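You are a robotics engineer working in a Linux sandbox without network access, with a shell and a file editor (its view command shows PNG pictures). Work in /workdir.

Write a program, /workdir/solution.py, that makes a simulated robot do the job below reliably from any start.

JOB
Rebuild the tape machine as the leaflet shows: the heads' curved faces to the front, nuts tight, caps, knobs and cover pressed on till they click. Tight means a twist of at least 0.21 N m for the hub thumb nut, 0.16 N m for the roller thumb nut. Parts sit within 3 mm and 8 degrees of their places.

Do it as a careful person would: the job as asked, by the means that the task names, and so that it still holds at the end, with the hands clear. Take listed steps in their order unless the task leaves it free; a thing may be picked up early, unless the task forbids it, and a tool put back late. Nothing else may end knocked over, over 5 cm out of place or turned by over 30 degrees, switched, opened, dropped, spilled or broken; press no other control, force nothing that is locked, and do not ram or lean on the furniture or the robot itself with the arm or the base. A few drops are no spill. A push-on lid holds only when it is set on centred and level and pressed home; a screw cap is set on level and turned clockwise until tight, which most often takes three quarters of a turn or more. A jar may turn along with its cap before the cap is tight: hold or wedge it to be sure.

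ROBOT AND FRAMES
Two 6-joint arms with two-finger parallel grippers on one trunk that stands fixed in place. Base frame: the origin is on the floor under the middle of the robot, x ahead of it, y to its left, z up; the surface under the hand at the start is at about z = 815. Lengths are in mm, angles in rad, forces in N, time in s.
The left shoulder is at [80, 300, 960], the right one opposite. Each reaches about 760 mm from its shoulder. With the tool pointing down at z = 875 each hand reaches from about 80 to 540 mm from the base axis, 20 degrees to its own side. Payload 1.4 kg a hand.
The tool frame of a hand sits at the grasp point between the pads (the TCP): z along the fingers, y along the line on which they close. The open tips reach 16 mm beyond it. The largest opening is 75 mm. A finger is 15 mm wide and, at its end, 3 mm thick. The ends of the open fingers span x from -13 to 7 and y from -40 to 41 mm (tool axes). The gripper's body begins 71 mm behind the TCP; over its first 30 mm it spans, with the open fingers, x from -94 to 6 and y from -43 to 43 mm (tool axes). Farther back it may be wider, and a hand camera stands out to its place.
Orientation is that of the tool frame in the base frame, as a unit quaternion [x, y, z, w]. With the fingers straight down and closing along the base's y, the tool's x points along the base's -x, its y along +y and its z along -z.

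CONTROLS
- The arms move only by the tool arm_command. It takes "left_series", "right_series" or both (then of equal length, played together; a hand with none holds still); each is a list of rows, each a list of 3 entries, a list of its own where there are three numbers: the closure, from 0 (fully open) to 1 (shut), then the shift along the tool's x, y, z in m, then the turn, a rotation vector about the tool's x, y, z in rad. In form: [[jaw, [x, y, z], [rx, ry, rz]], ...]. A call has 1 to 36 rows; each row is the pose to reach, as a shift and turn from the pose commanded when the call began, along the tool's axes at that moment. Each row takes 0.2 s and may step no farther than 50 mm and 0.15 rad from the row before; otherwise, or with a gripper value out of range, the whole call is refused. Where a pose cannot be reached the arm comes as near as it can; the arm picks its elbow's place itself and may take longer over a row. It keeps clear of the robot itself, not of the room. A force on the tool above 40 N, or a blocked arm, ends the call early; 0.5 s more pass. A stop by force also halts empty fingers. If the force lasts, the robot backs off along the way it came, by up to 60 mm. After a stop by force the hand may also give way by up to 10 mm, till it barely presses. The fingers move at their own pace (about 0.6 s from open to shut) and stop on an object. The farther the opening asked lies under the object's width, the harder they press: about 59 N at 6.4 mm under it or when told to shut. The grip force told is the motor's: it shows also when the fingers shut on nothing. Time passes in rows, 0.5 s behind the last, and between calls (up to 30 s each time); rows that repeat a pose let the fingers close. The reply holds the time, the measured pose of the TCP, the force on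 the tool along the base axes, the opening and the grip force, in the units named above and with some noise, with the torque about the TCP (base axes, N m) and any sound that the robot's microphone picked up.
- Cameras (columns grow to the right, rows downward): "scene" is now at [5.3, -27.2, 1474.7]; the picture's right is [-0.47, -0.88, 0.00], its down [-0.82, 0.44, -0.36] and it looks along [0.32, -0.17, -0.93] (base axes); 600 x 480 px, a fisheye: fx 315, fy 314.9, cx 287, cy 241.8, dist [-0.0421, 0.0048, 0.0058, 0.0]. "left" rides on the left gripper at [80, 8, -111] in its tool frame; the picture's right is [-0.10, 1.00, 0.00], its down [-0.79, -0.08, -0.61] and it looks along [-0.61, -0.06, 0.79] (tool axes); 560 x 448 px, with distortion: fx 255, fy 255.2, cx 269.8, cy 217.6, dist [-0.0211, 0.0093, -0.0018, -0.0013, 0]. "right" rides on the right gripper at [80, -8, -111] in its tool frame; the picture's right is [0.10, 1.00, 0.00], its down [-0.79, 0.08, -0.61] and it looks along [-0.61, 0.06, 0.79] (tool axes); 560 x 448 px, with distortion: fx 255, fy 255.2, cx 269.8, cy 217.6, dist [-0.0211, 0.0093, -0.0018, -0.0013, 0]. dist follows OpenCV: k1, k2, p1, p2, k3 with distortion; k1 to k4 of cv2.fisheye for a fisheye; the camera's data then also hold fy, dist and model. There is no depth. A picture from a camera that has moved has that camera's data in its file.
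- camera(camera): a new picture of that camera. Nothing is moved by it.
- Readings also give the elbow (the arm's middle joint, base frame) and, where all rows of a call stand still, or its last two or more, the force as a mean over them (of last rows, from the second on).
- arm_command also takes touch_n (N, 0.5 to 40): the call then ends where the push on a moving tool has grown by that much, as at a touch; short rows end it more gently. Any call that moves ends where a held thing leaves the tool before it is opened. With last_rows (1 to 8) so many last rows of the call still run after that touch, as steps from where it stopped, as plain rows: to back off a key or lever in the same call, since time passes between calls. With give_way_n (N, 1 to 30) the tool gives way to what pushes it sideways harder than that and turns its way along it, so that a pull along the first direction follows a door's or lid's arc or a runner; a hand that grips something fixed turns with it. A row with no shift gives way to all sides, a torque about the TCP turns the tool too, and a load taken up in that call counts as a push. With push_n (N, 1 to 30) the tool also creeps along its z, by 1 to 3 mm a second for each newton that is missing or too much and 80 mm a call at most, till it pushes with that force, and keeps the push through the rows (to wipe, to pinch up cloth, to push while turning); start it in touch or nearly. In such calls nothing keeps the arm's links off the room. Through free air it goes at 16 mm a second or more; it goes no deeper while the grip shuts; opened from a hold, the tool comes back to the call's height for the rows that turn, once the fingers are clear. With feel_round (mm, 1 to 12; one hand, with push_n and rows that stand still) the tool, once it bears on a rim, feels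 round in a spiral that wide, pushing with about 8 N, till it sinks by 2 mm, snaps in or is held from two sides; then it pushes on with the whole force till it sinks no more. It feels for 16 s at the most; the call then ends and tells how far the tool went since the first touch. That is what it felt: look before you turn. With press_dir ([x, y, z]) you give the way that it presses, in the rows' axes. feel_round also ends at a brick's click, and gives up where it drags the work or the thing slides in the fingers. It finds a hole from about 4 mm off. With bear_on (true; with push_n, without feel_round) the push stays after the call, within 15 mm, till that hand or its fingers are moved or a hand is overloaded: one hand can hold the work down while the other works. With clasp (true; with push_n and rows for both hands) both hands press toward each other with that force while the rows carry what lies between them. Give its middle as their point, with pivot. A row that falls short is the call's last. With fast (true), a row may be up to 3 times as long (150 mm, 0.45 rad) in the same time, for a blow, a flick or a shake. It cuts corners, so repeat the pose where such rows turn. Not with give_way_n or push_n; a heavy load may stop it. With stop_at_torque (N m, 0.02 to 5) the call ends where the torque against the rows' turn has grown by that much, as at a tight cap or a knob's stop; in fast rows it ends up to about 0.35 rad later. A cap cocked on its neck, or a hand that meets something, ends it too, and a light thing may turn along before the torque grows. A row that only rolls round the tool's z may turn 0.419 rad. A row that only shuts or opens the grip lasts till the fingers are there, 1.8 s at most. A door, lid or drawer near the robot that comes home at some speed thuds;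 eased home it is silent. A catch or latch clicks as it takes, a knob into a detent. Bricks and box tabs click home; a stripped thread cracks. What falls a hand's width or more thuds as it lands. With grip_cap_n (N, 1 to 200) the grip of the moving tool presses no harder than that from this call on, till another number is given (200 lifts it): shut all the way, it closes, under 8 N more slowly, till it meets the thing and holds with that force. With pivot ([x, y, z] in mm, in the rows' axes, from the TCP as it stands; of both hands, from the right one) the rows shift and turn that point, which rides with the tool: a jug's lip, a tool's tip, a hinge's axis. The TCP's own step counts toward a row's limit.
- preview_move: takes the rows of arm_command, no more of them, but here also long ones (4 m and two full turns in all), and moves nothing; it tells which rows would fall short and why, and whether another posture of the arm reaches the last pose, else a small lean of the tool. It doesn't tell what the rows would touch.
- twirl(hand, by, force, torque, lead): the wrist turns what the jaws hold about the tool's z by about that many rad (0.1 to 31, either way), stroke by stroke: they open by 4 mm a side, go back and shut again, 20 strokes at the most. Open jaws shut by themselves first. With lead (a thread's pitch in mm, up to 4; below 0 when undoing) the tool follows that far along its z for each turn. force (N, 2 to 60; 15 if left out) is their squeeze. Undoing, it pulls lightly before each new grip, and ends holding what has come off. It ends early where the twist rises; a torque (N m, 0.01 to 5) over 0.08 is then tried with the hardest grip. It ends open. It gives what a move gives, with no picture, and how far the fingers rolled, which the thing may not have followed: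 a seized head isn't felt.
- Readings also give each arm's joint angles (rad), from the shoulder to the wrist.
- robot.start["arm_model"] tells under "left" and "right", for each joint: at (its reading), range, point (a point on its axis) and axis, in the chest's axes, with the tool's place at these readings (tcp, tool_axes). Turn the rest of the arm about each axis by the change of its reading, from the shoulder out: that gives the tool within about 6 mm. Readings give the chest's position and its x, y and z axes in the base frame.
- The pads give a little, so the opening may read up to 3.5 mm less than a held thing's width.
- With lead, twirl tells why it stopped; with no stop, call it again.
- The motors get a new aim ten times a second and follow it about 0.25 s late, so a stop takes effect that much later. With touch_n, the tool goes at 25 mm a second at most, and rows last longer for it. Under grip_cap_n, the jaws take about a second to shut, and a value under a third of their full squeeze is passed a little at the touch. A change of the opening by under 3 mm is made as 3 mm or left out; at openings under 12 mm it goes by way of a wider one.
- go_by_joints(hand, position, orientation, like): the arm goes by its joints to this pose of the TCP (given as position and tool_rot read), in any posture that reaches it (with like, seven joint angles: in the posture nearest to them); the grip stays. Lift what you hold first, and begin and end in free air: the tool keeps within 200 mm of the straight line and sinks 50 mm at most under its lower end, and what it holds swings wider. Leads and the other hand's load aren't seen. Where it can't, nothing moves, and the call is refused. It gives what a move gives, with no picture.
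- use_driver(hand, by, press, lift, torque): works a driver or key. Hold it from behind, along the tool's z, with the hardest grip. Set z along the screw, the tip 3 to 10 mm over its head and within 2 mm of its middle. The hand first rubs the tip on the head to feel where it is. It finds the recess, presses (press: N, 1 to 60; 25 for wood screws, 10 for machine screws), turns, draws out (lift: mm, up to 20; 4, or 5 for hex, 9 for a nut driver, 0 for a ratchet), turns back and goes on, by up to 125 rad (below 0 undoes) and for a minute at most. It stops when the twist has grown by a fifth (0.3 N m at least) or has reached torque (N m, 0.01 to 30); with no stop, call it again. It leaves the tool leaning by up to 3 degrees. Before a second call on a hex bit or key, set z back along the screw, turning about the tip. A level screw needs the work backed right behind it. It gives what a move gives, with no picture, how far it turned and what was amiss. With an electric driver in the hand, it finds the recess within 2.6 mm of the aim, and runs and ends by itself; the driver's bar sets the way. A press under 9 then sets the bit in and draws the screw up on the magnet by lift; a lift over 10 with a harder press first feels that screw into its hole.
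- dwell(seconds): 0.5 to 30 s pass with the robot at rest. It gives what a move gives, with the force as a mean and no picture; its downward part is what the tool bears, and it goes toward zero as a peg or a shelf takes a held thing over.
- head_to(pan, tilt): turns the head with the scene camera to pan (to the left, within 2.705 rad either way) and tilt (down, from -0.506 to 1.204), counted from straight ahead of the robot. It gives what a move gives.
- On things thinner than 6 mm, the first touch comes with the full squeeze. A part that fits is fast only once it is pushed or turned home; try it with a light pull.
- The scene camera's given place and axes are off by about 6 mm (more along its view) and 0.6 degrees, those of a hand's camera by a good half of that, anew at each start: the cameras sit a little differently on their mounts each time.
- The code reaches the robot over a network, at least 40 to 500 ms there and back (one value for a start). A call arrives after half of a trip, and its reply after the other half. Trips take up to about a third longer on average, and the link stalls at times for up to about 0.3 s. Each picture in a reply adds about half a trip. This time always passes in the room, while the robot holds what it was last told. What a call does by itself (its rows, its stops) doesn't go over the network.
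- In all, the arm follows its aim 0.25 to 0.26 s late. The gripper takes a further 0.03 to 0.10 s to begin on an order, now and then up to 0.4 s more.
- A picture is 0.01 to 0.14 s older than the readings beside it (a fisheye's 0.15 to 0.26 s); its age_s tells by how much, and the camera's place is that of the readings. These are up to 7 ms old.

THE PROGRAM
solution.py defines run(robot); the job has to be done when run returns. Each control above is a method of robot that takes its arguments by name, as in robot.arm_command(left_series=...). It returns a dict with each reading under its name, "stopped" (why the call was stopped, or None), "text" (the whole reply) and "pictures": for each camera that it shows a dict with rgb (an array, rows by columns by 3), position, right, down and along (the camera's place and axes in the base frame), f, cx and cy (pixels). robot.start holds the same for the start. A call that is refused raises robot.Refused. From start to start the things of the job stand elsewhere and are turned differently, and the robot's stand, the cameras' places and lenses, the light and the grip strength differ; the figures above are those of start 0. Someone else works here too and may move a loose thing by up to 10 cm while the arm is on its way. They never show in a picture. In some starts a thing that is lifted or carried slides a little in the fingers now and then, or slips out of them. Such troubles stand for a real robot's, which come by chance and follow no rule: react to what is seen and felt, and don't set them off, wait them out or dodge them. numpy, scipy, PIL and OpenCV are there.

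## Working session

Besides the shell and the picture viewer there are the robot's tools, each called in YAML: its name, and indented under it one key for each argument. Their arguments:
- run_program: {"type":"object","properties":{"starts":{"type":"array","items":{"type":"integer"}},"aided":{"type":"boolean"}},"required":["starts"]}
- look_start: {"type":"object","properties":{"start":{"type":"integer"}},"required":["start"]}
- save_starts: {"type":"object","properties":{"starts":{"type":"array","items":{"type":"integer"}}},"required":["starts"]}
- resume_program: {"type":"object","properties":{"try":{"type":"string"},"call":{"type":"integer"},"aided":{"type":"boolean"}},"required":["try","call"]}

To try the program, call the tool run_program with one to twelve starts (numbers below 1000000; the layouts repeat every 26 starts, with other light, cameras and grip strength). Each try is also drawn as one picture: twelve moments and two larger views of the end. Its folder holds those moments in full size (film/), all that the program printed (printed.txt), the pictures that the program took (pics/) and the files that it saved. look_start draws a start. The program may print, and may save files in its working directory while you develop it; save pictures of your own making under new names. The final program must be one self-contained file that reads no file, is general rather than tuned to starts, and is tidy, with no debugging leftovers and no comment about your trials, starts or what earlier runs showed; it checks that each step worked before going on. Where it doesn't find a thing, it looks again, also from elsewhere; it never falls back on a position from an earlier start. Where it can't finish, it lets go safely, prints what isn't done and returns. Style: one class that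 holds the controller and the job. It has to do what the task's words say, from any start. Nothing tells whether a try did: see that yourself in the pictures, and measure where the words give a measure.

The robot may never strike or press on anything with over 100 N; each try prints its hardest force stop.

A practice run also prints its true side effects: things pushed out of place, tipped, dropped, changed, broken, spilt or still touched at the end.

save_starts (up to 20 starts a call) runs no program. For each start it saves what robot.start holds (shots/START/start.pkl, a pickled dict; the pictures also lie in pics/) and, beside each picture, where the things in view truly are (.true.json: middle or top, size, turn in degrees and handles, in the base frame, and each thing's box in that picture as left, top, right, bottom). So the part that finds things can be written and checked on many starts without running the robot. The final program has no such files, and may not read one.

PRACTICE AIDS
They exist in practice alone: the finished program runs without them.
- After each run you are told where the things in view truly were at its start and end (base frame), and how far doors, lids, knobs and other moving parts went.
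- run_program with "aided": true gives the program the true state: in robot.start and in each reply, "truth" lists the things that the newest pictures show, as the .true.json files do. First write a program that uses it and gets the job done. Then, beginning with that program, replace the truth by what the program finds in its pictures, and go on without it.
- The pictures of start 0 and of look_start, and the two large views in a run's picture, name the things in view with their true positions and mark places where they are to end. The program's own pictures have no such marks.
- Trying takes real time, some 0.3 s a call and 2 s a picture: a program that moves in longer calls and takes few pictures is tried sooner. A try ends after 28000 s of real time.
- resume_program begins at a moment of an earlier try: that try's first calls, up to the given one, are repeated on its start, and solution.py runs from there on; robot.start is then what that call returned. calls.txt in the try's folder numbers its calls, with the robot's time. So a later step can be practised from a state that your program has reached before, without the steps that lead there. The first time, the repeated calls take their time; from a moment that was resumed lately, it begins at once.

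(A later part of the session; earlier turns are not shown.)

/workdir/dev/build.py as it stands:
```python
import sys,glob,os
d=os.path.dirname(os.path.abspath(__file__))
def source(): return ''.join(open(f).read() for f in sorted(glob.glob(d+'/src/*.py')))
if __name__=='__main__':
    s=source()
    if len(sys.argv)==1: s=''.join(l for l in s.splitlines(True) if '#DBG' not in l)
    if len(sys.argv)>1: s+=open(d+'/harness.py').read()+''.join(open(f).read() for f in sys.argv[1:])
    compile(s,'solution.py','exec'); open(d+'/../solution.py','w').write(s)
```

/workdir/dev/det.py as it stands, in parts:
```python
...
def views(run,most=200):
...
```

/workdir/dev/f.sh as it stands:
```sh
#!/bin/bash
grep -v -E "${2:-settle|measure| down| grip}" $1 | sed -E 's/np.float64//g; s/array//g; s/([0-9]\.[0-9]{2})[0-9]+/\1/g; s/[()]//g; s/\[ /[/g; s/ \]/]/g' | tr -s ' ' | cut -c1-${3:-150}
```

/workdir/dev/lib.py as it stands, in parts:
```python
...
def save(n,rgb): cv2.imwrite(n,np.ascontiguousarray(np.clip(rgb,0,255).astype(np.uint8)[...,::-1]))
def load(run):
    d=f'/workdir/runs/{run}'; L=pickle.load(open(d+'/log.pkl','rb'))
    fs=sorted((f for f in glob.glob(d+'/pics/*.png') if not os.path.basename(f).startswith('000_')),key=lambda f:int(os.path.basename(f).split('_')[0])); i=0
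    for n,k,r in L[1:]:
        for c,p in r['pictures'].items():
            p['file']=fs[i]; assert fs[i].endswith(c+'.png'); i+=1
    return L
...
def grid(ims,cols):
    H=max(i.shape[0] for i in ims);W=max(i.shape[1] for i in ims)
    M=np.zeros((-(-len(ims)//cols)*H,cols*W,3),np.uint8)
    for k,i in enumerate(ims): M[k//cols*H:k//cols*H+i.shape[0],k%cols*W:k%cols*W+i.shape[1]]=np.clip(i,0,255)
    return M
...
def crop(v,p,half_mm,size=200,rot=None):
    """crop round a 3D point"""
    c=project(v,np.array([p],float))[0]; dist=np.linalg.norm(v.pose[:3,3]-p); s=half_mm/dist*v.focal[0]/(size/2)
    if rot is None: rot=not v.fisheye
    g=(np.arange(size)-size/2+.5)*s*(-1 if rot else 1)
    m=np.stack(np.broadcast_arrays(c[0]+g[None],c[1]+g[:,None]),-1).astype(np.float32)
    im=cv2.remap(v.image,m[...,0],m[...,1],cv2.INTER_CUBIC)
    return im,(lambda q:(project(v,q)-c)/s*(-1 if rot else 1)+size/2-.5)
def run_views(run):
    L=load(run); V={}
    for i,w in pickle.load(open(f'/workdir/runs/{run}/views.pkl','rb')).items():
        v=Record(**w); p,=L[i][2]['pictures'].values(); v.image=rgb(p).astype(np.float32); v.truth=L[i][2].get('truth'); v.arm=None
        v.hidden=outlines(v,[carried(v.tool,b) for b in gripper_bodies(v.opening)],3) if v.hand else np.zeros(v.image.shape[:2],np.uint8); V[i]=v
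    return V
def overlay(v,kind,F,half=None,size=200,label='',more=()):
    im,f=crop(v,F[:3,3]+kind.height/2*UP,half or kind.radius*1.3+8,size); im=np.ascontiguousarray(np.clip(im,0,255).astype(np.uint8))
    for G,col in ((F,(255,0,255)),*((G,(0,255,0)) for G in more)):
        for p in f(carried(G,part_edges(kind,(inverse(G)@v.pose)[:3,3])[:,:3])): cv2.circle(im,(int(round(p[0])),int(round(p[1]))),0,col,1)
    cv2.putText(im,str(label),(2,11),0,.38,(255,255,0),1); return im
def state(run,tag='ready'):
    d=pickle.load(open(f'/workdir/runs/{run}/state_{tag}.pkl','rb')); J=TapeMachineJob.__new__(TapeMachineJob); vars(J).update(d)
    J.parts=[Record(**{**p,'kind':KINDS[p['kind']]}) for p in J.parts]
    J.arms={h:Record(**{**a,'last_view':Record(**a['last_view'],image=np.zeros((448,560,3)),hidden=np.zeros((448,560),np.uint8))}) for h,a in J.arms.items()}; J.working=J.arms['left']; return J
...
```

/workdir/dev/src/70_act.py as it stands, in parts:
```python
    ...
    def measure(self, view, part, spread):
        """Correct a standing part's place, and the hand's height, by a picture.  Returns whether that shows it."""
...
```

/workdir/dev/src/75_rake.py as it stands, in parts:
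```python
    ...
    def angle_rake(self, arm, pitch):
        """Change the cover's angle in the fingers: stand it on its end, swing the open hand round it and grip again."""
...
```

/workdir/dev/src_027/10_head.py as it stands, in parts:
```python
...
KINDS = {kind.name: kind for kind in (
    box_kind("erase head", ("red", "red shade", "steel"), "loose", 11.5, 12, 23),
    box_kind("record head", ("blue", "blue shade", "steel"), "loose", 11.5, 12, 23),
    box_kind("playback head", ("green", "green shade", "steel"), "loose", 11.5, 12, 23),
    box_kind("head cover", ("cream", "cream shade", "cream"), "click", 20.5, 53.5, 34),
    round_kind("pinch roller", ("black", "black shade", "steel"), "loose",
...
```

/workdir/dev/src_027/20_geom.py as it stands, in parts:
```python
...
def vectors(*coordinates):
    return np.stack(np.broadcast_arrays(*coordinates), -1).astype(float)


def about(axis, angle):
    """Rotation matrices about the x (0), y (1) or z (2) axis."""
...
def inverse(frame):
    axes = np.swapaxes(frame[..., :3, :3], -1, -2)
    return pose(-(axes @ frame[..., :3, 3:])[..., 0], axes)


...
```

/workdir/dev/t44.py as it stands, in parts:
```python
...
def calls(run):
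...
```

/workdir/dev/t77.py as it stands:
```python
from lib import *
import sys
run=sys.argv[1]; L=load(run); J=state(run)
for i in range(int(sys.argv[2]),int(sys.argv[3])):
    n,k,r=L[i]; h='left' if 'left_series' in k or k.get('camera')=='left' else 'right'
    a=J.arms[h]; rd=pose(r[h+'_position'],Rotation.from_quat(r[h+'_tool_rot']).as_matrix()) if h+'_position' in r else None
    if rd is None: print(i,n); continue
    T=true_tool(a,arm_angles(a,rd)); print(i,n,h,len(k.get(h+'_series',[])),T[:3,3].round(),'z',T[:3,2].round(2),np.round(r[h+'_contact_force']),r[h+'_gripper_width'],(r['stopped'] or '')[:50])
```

View /workdir/dev/m.png

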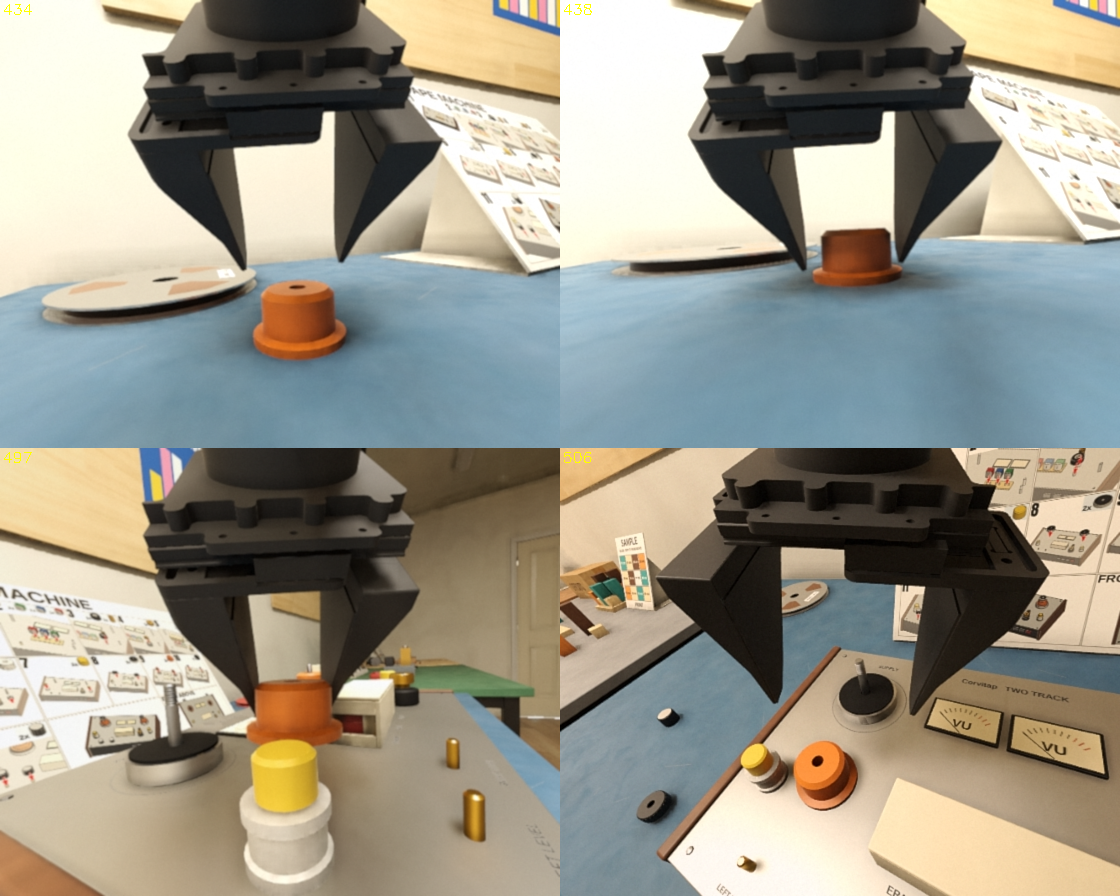

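```bash
cd /workdir/dev; export OMP_NUM_THREADS=1; cat ov.py | head -20; python3 t77.py 028_start57 294 300; ./f.sh ../runs/028_start77/out.txt 'settle|turn|pushed|search|push [0-9]' 150 | awk '/== record head 416/{f=1} f' | head -32; python3 - <<'E'
from lib import *
V=run_views('028_start77'); print([c for c in V if 128<c<175])
for c in V:
    if 128<c<175: print(c,[(t['centre'],t.get('turn') or t.get('yaw') or t) for t in V[c].truth if t['name']=='record head'])
E
```

```text
"""ov.py RUN call.. : crops round the held part / the part nearest the tool, with the model as believed before that picture"""
from lib import *
import sys
ims=[]
for a in sys.argv[1:]:
    if '_' in a: V=run_views(a); continue
    v=V[int(a)]
    if v.load: n,F=v.load[0],v.tool@v.load[1]
    else: n,F,_=min(v.parts,key=lambda p:np.linalg.norm((p[1]-v.tool)[:3,3]))
    ims.append(overlay(v,KINDS[n],F,KINDS[n].radius*1.3+14,260,f'{a} {n} {v.located}'))
save('m.png',grid(ims,5))
294 arm_command left 15 [ -42. -160.   74.] z [ 0.21 -0.22 -0.95] [ 1. -1.  2.] 23.4 
295 camera
296 arm_command left 8 [ -32. -158.   62.] z [ 0.22 -0.21 -0.95] [ 2. -1.  6.] 23.4 
297 arm_command left 9 [ -35. -162.   61.] z [ 0.22 -0.22 -0.95] [ 2. -3.  7.] 23.4 
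298 arm_command left 8 [ -35. -162.   61.] z [ 0.23 -0.23 -0.95] [ 3. -3.  8.] 23.0 
299 arm_command left 8 [ -42. -161.   71.] z [ 0.21 -0.21 -0.96] [-0.  0.  0.] 0.0 stopped in row 3 (left hand): the held thing left 
== record head 416.9 130 [-129. 313.] True 'left', 3.3, 3.9, 'pitch', -0.4, ''
 measure 131 False [2.1 1.4 1.2] [-0. 0.9 -0.6 -0. -0.] 92 105
 measure 134 False [2.5 1.4 1.2] [0.1 0.6 -0.9 -0. -0.] 98 105
 down [0.5 0.56 -2.95]
 grip 22.0 23.0 [0.45 0.45 0.2]
 TROUBLE 432.3 stopped in row 8 left hand: the held thing left the tool; the commanded pose is now the measured one
== record head 445.4 149 [-148. 395.] True 'left', 0.1, 0.2, 'pitch', 0.0, ''
 measure 150 False [1.7 2.1 1.4] [1.1 0.1 -0.9 -0. -0.] 85 105
 measure 153 False [1.8 2.5 1.5] [-0.6 0.5 0.6 -0. 0.] 67 105
 down [-0.7 -1.44 -0.63]
 grip 22.1 23.0 [0.6 0.77 0.93]
 held 157 True [-0.4 -0. 0.2] [-0.2 0.1 -1.1 0.2] 75 105 
 peck [6 0] [6.65 -1.12 7.31] 9.0 7.7
 peck [0. -1.] [-0.51 -0.6 7.29] 7.3 8.0
 peck [0.25 -1.5] [0.31 -0.66 7.19] 7.3 9.5
 peck [-0.25 -2. ] [-0.71 -2.84 7.17] 7.3 9.1
 peck [0.5 -1.75] [0.59 -2.12 7.18] 7.2 9.2
 peck [-1.25 -1.25] [-2.17 -1.28 6.97] 7.2 9.2
 peck [0.5 0.25] [0.62 -0.03 7.1] 7.2 9.4
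 peck [-0.75 -1.5] [-0.87 -1.85 7.07] 7.2 9.9
 peck [-0.75 0.75] [-0.63 0.9 7.09] 7.2 8.9
 peck [1.75 -1.25] [1.39 -1.05 7.19] 7.2 9.1
 peck [-1.75 0. ] [-2.77 0.23 6.78] 7.2 8.4
 peck [1. -3.] [0.46 -2.89 6.77] 7.2 8.7
 held 171 True [-0.1 -0.2 1.] [-0.2 0.1 -1.8 0.5] 75 105 
 peck [6 0] [5.08 -1.06 7.9] 9.0 9.0
 peck [0. -0.75] [0.9 -1.39 7.77] 7.9 10.1
 peck [-0.5 -0.5] [-0.51 -0.39 7.57] 7.8 9.1
 peck [-0.75 -1.75] [-0.15 -2.27 7.66] 7.8 10.2
 peck [0.5 0.5] [2.13 -0.19 7.78] 7.7 10.6
 peck [0. 0.5] [0.09 0.44 7.68] 7.8 8.9
 peck [-1.5 -1.25] [-1.81 -1.17 7.46] 7.7 9.8
[129, 131, 134, 142, 145, 148, 150, 153, 157, 171]
129 [([245.0, 438.0, 751.0], 150.0)]
131 [([245.0, 438.0, 751.0], 150.0)]
134 [([245.0, 438.0, 751.0], 150.0)]
142 [([225.0, 516.0, 752.0], -47.0)]
145 [([225.0, 516.0, 752.0], -47.0)]
148 [([225.0, 516.0, 752.0], -47.0)]
150 [([225.0, 516.0, 752.0], -47.0)]
153 [([225.0, 516.0, 752.0], -47.0)]
157 [([332.0, 123.0, 854.0], 60.0)]
171 [([331.0, 121.0, 855.0], 33.0)]
```

```bash
cd /workdir/dev; export OMP_NUM_THREADS=1; python3 ov.py 028_start77 131 150 153 157 171 028_start57 289 292 295 2>&1 | tail -1; python3 - <<'E'
from lib import *
V=run_views('028_start57'); print([c for c in V if 283<c<310])
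L=load('028_start77')
print([t for t in L[150][2]['truth'] if t['name']=='record head'])
print([t for t in L[131][2]['truth'] if t['name']=='record head'])
E
python3 t77.py 028_start77 134 140; ./f.sh ../runs/028_start57/out.txt 'settle|turn|pushed|search|push [0-9]' 150 | awk '/== guide roller 954/{f=1} f' | head -14
```

```text
KeyError: 289
[285, 287, 291, 295, 305, 308]
[{'name': 'record head', 'centre': [225.0, 516.0, 752.0], 'size': [24.0, 23.0, 23.0], 'yaw': -47.0, 'tilt': 90, 'foot_top_z': [740.0, 764.0]}]
[{'name': 'record head', 'centre': [245.0, 438.0, 751.0], 'size': [24.0, 23.0, 23.0], 'yaw': 150.0, 'tilt': 0, 'foot_top_z': [740.0, 763.0]}]
134 camera
135 arm_command left 5 [-127.  314.  -41.] z [-0.34  0.2  -0.92] [-0. -1.  3.] 22.0 
136 arm_command left 25 [-126.  302.  102.] z [-0.31  0.18 -0.93] [-0. -0.  0.] 0.0 stopped in row 8 (left hand): the held thing left 
137 arm_command left 1 [-126.  302.  102.] z [-0.31  0.18 -0.93] [-0.  1. -1.] 0.0 
138 arm_command right 1 [-271. -664.  180.] z [ 0.01  0.02 -1.  ] [-1. -0.  1.] 57.0 
139 arm_command left 17 [-283.  424.  176.] z [-0.02 -0.01 -1.  ] [ 0. -2. -0.] 0.0 
== guide roller 954.3 284 [140. 6.] True 'left', 14.7, 14.8, 'pitch', 0.3, 'blind'
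 measure 285 True [0.2 0.1 0.2] [-0.6 0.7 -0. 0. -0.] 81 96
 measure 287 True [0. 0. 0.1] [0. 0. 0. 0. 0.] 0 0
 measure 291 False [1.2 1.5 1.2] [0. 0. 0. 0. 0.] 0 0
 down [-3.09 0.56 -6.78]
 grip 23.4 28.0 [-2.34 1.38 -0.47]
 held 295 True [-1.1 0.6 0.3] [-0.4 -0.5 -0. 0.5] 108 133 
 peck [4.25 4.23] [5.47 2. 29.81] 30.0 6.1
 peck [0.25 -0.25] [2.28 -2.04 28.92] 29.8 6.9
 peck [0.25 -0.25] [3.03 -2.65 28.66] 29.4 8.0
 TROUBLE 999.2 stopped in row 3 left hand: the held thing left the tool; the commanded pose is now the measured one
FAILED guide roller no guide roller was found
== reel table 1417.8 423 [-249. -585.] True 'right', 1.8, 4.8, 'pitch', -0.6, ''
 measure 424 False [2.2 2. 1.2] [1.6 3.5 -0.2 0. -0.] 23 146
```

```bash
cd /workdir/dev; export OMP_NUM_THREADS=1; cat > t79.py <<'E'
"""phantoms: believed loose parts with no true part of that kind nearby, first view where each appears"""
from lib import *
import sys,ast,re
src=open('aid.py').read(); ns={}; exec(src[:src.index('\ndef ')] if '\ndef ' in src else src,ns); LAY=ns['LAYOUTS']
ims=[]
for d in sorted(glob.glob('../runs/'+sys.argv[1]+'_start*')):
    run=os.path.basename(d); n=int(run.split('start')[1])%26; W=pickle.load(open(d+'/views.pkl','rb')); L=pickle.load(open(d+'/log.pkl','rb'))
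    dk=np.array(LAY[n][0])-(1,3); seen=[]; known=[(t[0],np.array(t[1:3])-dk) for t in LAY[n][1]]; calls=sorted(W); V=None
    for c0,c in zip(calls,calls[1:]):
        known+=[(t['name'],np.array(t['centre'][:2])-dk) for t in L[c0][2].get('truth',[])]
        for name,F,s in W[c]['parts']:
            if F[2,3]>-60 or any(np.linalg.norm(F[:2,3]-q)<15 for q in seen): continue
            if not any(np.linalg.norm(F[:2,3]-q)<30 for m,q in known if m in KINDS):
                seen.append(F[:2,3]); print(run,c0,W[c0]['hand'],name,F[:2,3].round())
                if len(ims)<20:
                    V=V or run_views(run); ims.append(overlay(V[c0],KINDS[name],F,80,200,f'{n} {c0} {name}'))
save('m.png',grid(ims,5))
E
python3 t79.py 028
```

```text
028_start53 80 right reel table [209. 229.]
028_start53 95 right reel table [202. 298.]
028_start53 198 right head cover [ -89. -270.]
028_start57 20 left head cover [-233.  218.]
028_start57 23 right head cover [-235.  281.]
028_start57 27 right head cover [-232.   92.]
028_start57 54 right head cover [-235. -184.]
028_start57 54 right head cover [-234.  124.]
028_start57 60 right head cover [ -20. -278.]
028_start57 71 right head cover [-234. -103.]
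028_start57 237 right head cover [-235.  -47.]
028_start57 245 left head cover [-231. -598.]
028_start57 321 left head cover [-229.  514.]
028_start57 335 right head cover [-229. -271.]
028_start57 386 left head cover [-235.  478.]
028_start57 398 left head cover [-233.  449.]
028_start57 420 None reel table [-249. -585.]
028_start58 49 left head cover [-41. 340.]
028_start58 67 left record head [-166.  277.]
028_start58 87 left head cover [-42. 317.]
028_start61 56 left guide roller [150.  80.]
028_start61 93 right reel table [169. -87.]
028_start61 108 right reel table [ 189. -160.]
028_start61 122 right reel table [ 160. -189.]
028_start61 136 right reel table [ 145. -280.]
028_start61 175 right guide roller [  83. -276.]
028_start62 46 right guide roller [-146. -146.]
028_start62 172 right guide roller [  -8. -300.]
028_start63 109 left head cover [-168. -317.]
028_start69 56 left reel table [145. 263.]
028_start69 70 left head cover [-21. 442.]
028_start69 146 left head cover [ 21. 424.]
028_start70 107 right roller thumb nut [   5. -231.]
028_start71 47 right reel table [ 148. -265.]
028_start71 95 left reel table [174. 278.]
028_start73 298 left erase head [188.  92.]
028_start75 53 left guide roller [145. 350.]
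028_start75 76 left reel table [183. 152.]
028_start75 89 left reel table [149. 278.]
028_start75 273 left head cover [-111.  446.]
028_start77 29 right head cover [-167. -273.]
028_start77 41 left head cover [-39. 441.]
028_start77 63 left pinch roller [-142. -120.]
028_start77 82 left pinch roller [-146. -247.]
028_start77 93 left capstan sleeve [-165.  276.]
028_start77 113 left head cover [-61. 299.]
028_start77 150 left head cover [-12. 331.]
```

View /workdir/dev/m.png

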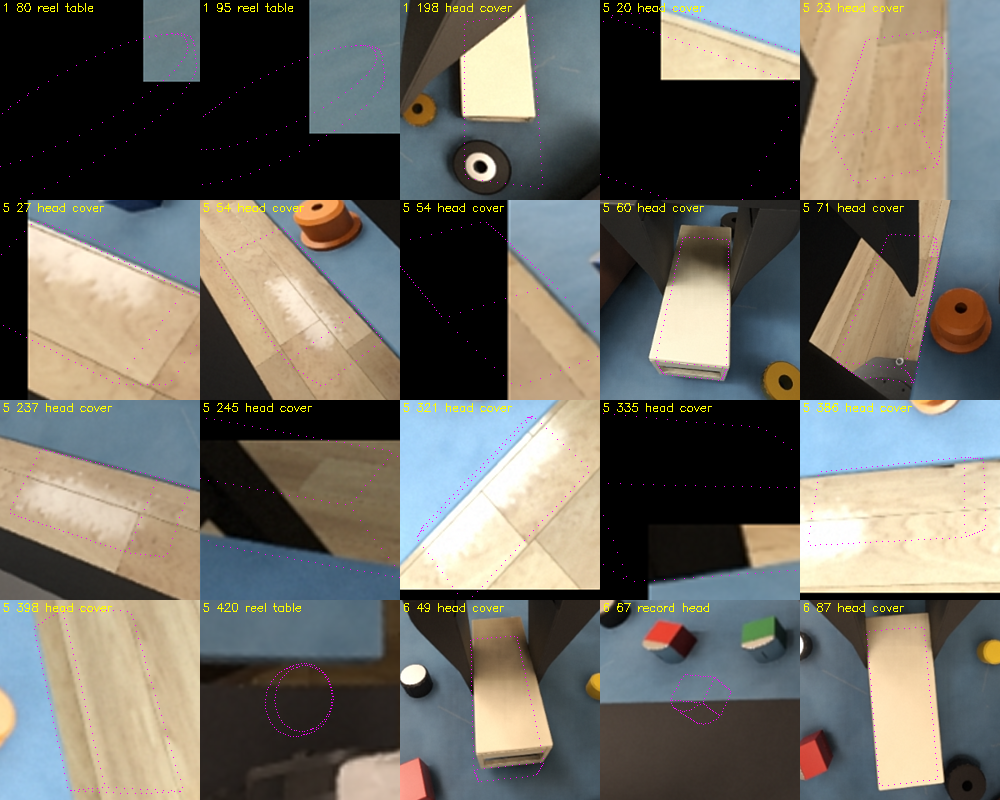

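```bash
cd /workdir/dev; export OMP_NUM_THREADS=1; cat > t80.py <<'E'
from lib import *
for d in sorted(glob.glob('../runs/02[58]_start*')):
    run=os.path.basename(d)
    try: J=state(run)
    except Exception as e: continue
    x,y,yaw,dp,wd=J.table[:5]; C=np.array([(x,y,0)])+vectors([1,1,-1,-1],[1,-1,1,-1],0)*(dp,wd,0)@about(2,yaw).T
    xs=np.sort(C[:,0]); ys=np.sort(C[:,1]); print(run,J.deck[:2,3].round(),'front',xs[:2].round(),'back',xs[2:].round(),'y',ys[[0,3]].round())
E
python3 t80.py; cat > t81.py <<'E'
from lib import *
import sys
for d in sorted(glob.glob('../runs/0[12]*_start*')):
    run=os.path.basename(d)
    if not os.path.exists(d+'/log.pkl') or int(run[:3])<19: continue
    try: L=pickle.load(open(d+'/log.pkl','rb'))
    except Exception: continue
    for i,(n,k,r) in enumerate(L):
        if 'left the tool' in (r.get('stopped') or ''):
            h='left' if 'left_series' in k else 'right'
            odd={(t['name'],t.get('tilt'),t['centre'][2]) for _,_,q in L[i+1:i+14] for t in q.get('truth') or [] if t['name'] in KINDS and (t.get('tilt',0)>10 or t['centre'][2]<700)}
            print(run,i,r['time'],np.round(r[h+'_position']),r['stopped'][11:17],len(k[h+'_series']),sorted(odd)[:3])
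E
python3 t81.py
```

```text
025_start0 [ 419. -223.] front [-219. -213.] back [490. 495.] y [-672.  668.]
025_start12 [426. -76.] front [-215. -215.] back [490. 490.] y [-670.  665.]
025_start13 [420. 126.] front [-256. -250.] back [490. 495.] y [-668.  673.]
025_start14 [474.  23.] front [-220. -220.] back [490. 490.] y [-665.  670.]
025_start15 [430.  20.] front [-215. -215.] back [490. 490.] y [-665.  665.]
025_start16 [ 524. -121.] front [-220. -220.] back [490. 490.] y [-670.  665.]
025_start20 [369. -26.] front [-220. -220.] back [495. 495.] y [-670.  665.]
025_start22 [424.  77.] front [-215. -215.] back [490. 490.] y [-665.  665.]
025_start3 [529.  21.] front [-220. -220.] back [485. 485.] y [-665.  670.]
025_start4 [470.  79.] front [-220. -220.] back [490. 490.] y [-665.  670.]
025_start7 [470. -33.] front [-220. -220.] back [490. 490.] y [-670.  670.]
025_start8 [478.  20.] front [-220. -220.] back [490. 490.] y [-665.  675.]
028_start53 [ 476. -274.] front [-220. -220.] back [490. 490.] y [-675.  665.]
028_start57 [419. 170.] front [-255. -255.] back [490. 490.] y [-665.  670.]
028_start58 [366.  22.] front [-215. -215.] back [490. 490.] y [-665.  665.]
028_start61 [523. -31.] front [-220. -220.] back [490. 490.] y [-670.  670.]
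028_start62 [373.  73.] front [-225. -225.] back [490. 490.] y [-665.  670.]
028_start63 [427.  26.] front [-215. -215.] back [490. 490.] y [-665.  665.]
028_start69 [475. 116.] front [-220. -220.] back [490. 490.] y [-665.  670.]
028_start70 [424.  71.] front [-215. -215.] back [490. 490.] y [-665.  665.]
028_start71 [472. 233.] front [-215. -215.] back [490. 490.] y [-665.  670.]
028_start73 [ 428. -221.] front [-215. -215.] back [495. 495.] y [-670.  665.]
028_start75 [528.  72.] front [-220. -220.] back [490. 490.] y [-665.  670.]
028_start77 [370. 119.] front [-220. -220.] back [490. 490.] y [-665.  670.]
019_start13 203 442.4 [353.  20. 860.] row 4  25 [('erase head', 180, 826.0), ('pinch roller', 180, 825.0)]
019_start15 148 340.4 [ 431. -281.  896.] row 7  13 []
023_start11 418 971.7 [ 343. -338.  849.] row 7  16 []
023_start4 406 1054.5 [ 583. -178.  909.] row 10 16 [('roller cap', 90, 825.0)]
025_start14 294 734.7 [ 608. -250.  871.] row 10 15 []
025_start15 39 103.6 [356. 346. 833.] row 6  24 []
025_start16 514 1276.9 [577.  14. 879.] row 3  3 []
025_start4 345 962.8 [532. -38. 890.] row 22 26 []
026_start25 34 110.7 [ 304. -137.  916.] row 9  15 []
027_start25 46 163.2 [414. 237. 998.] row 21 27 []
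028_start57 299 999.2 [382.  15. 884.] row 3  8 [('guide roller', 90, 14.0), ('guide roller', 119, 22.0)]
028_start73 374 989.5 [ 536. -400.  902.] row 10 13 [('reel table', 180, 747.0)]
028_start77 136 432.3 [249. 424. 915.] row 8  25 [('record head', 90, 752.0)]
```

```bash
cd /workdir/dev; export OMP_NUM_THREADS=1
python3 - <<'E'
from lib import *
ims=[]
for run,name,lo,hi in (('028_start73','reel table',374,400),('028_start77','record head',140,200)):
    V=run_views(run); J=state(run)
    for c,v in V.items():
        if lo<c<hi and v.hand:
            for t in v.truth or []:
                if t['name']==name and t.get('tilt',0)>45:
                    p=(inverse(J.deck)@np.r_[t['centre'],1])[:3]; im,_=crop(v,p,45,200); im=np.ascontiguousarray(im.clip(0,255).astype(np.uint8)); cv2.putText(im,str(c),(2,12),0,.4,(255,255,0),1); ims.append(im)
V=run_views('028_start53'); J=state('028_start53')
for c in (434,438):
    v=V[c]; n,F,_=min(v.parts,key=lambda p:np.linalg.norm((p[1]-v.tool)[:3,3])); ims.append(overlay(v,KINDS[n],F,45,200,c))
save('m.png',grid(ims[:10]+ims[-2:],6))
L=load('028_start73'); print({(t['name'],t['tilt']) for _,_,r in L[-6:] for t in r.get('truth') or [] if t.get('tilt')})
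E
```

```text
{('reel table', 180)}
```

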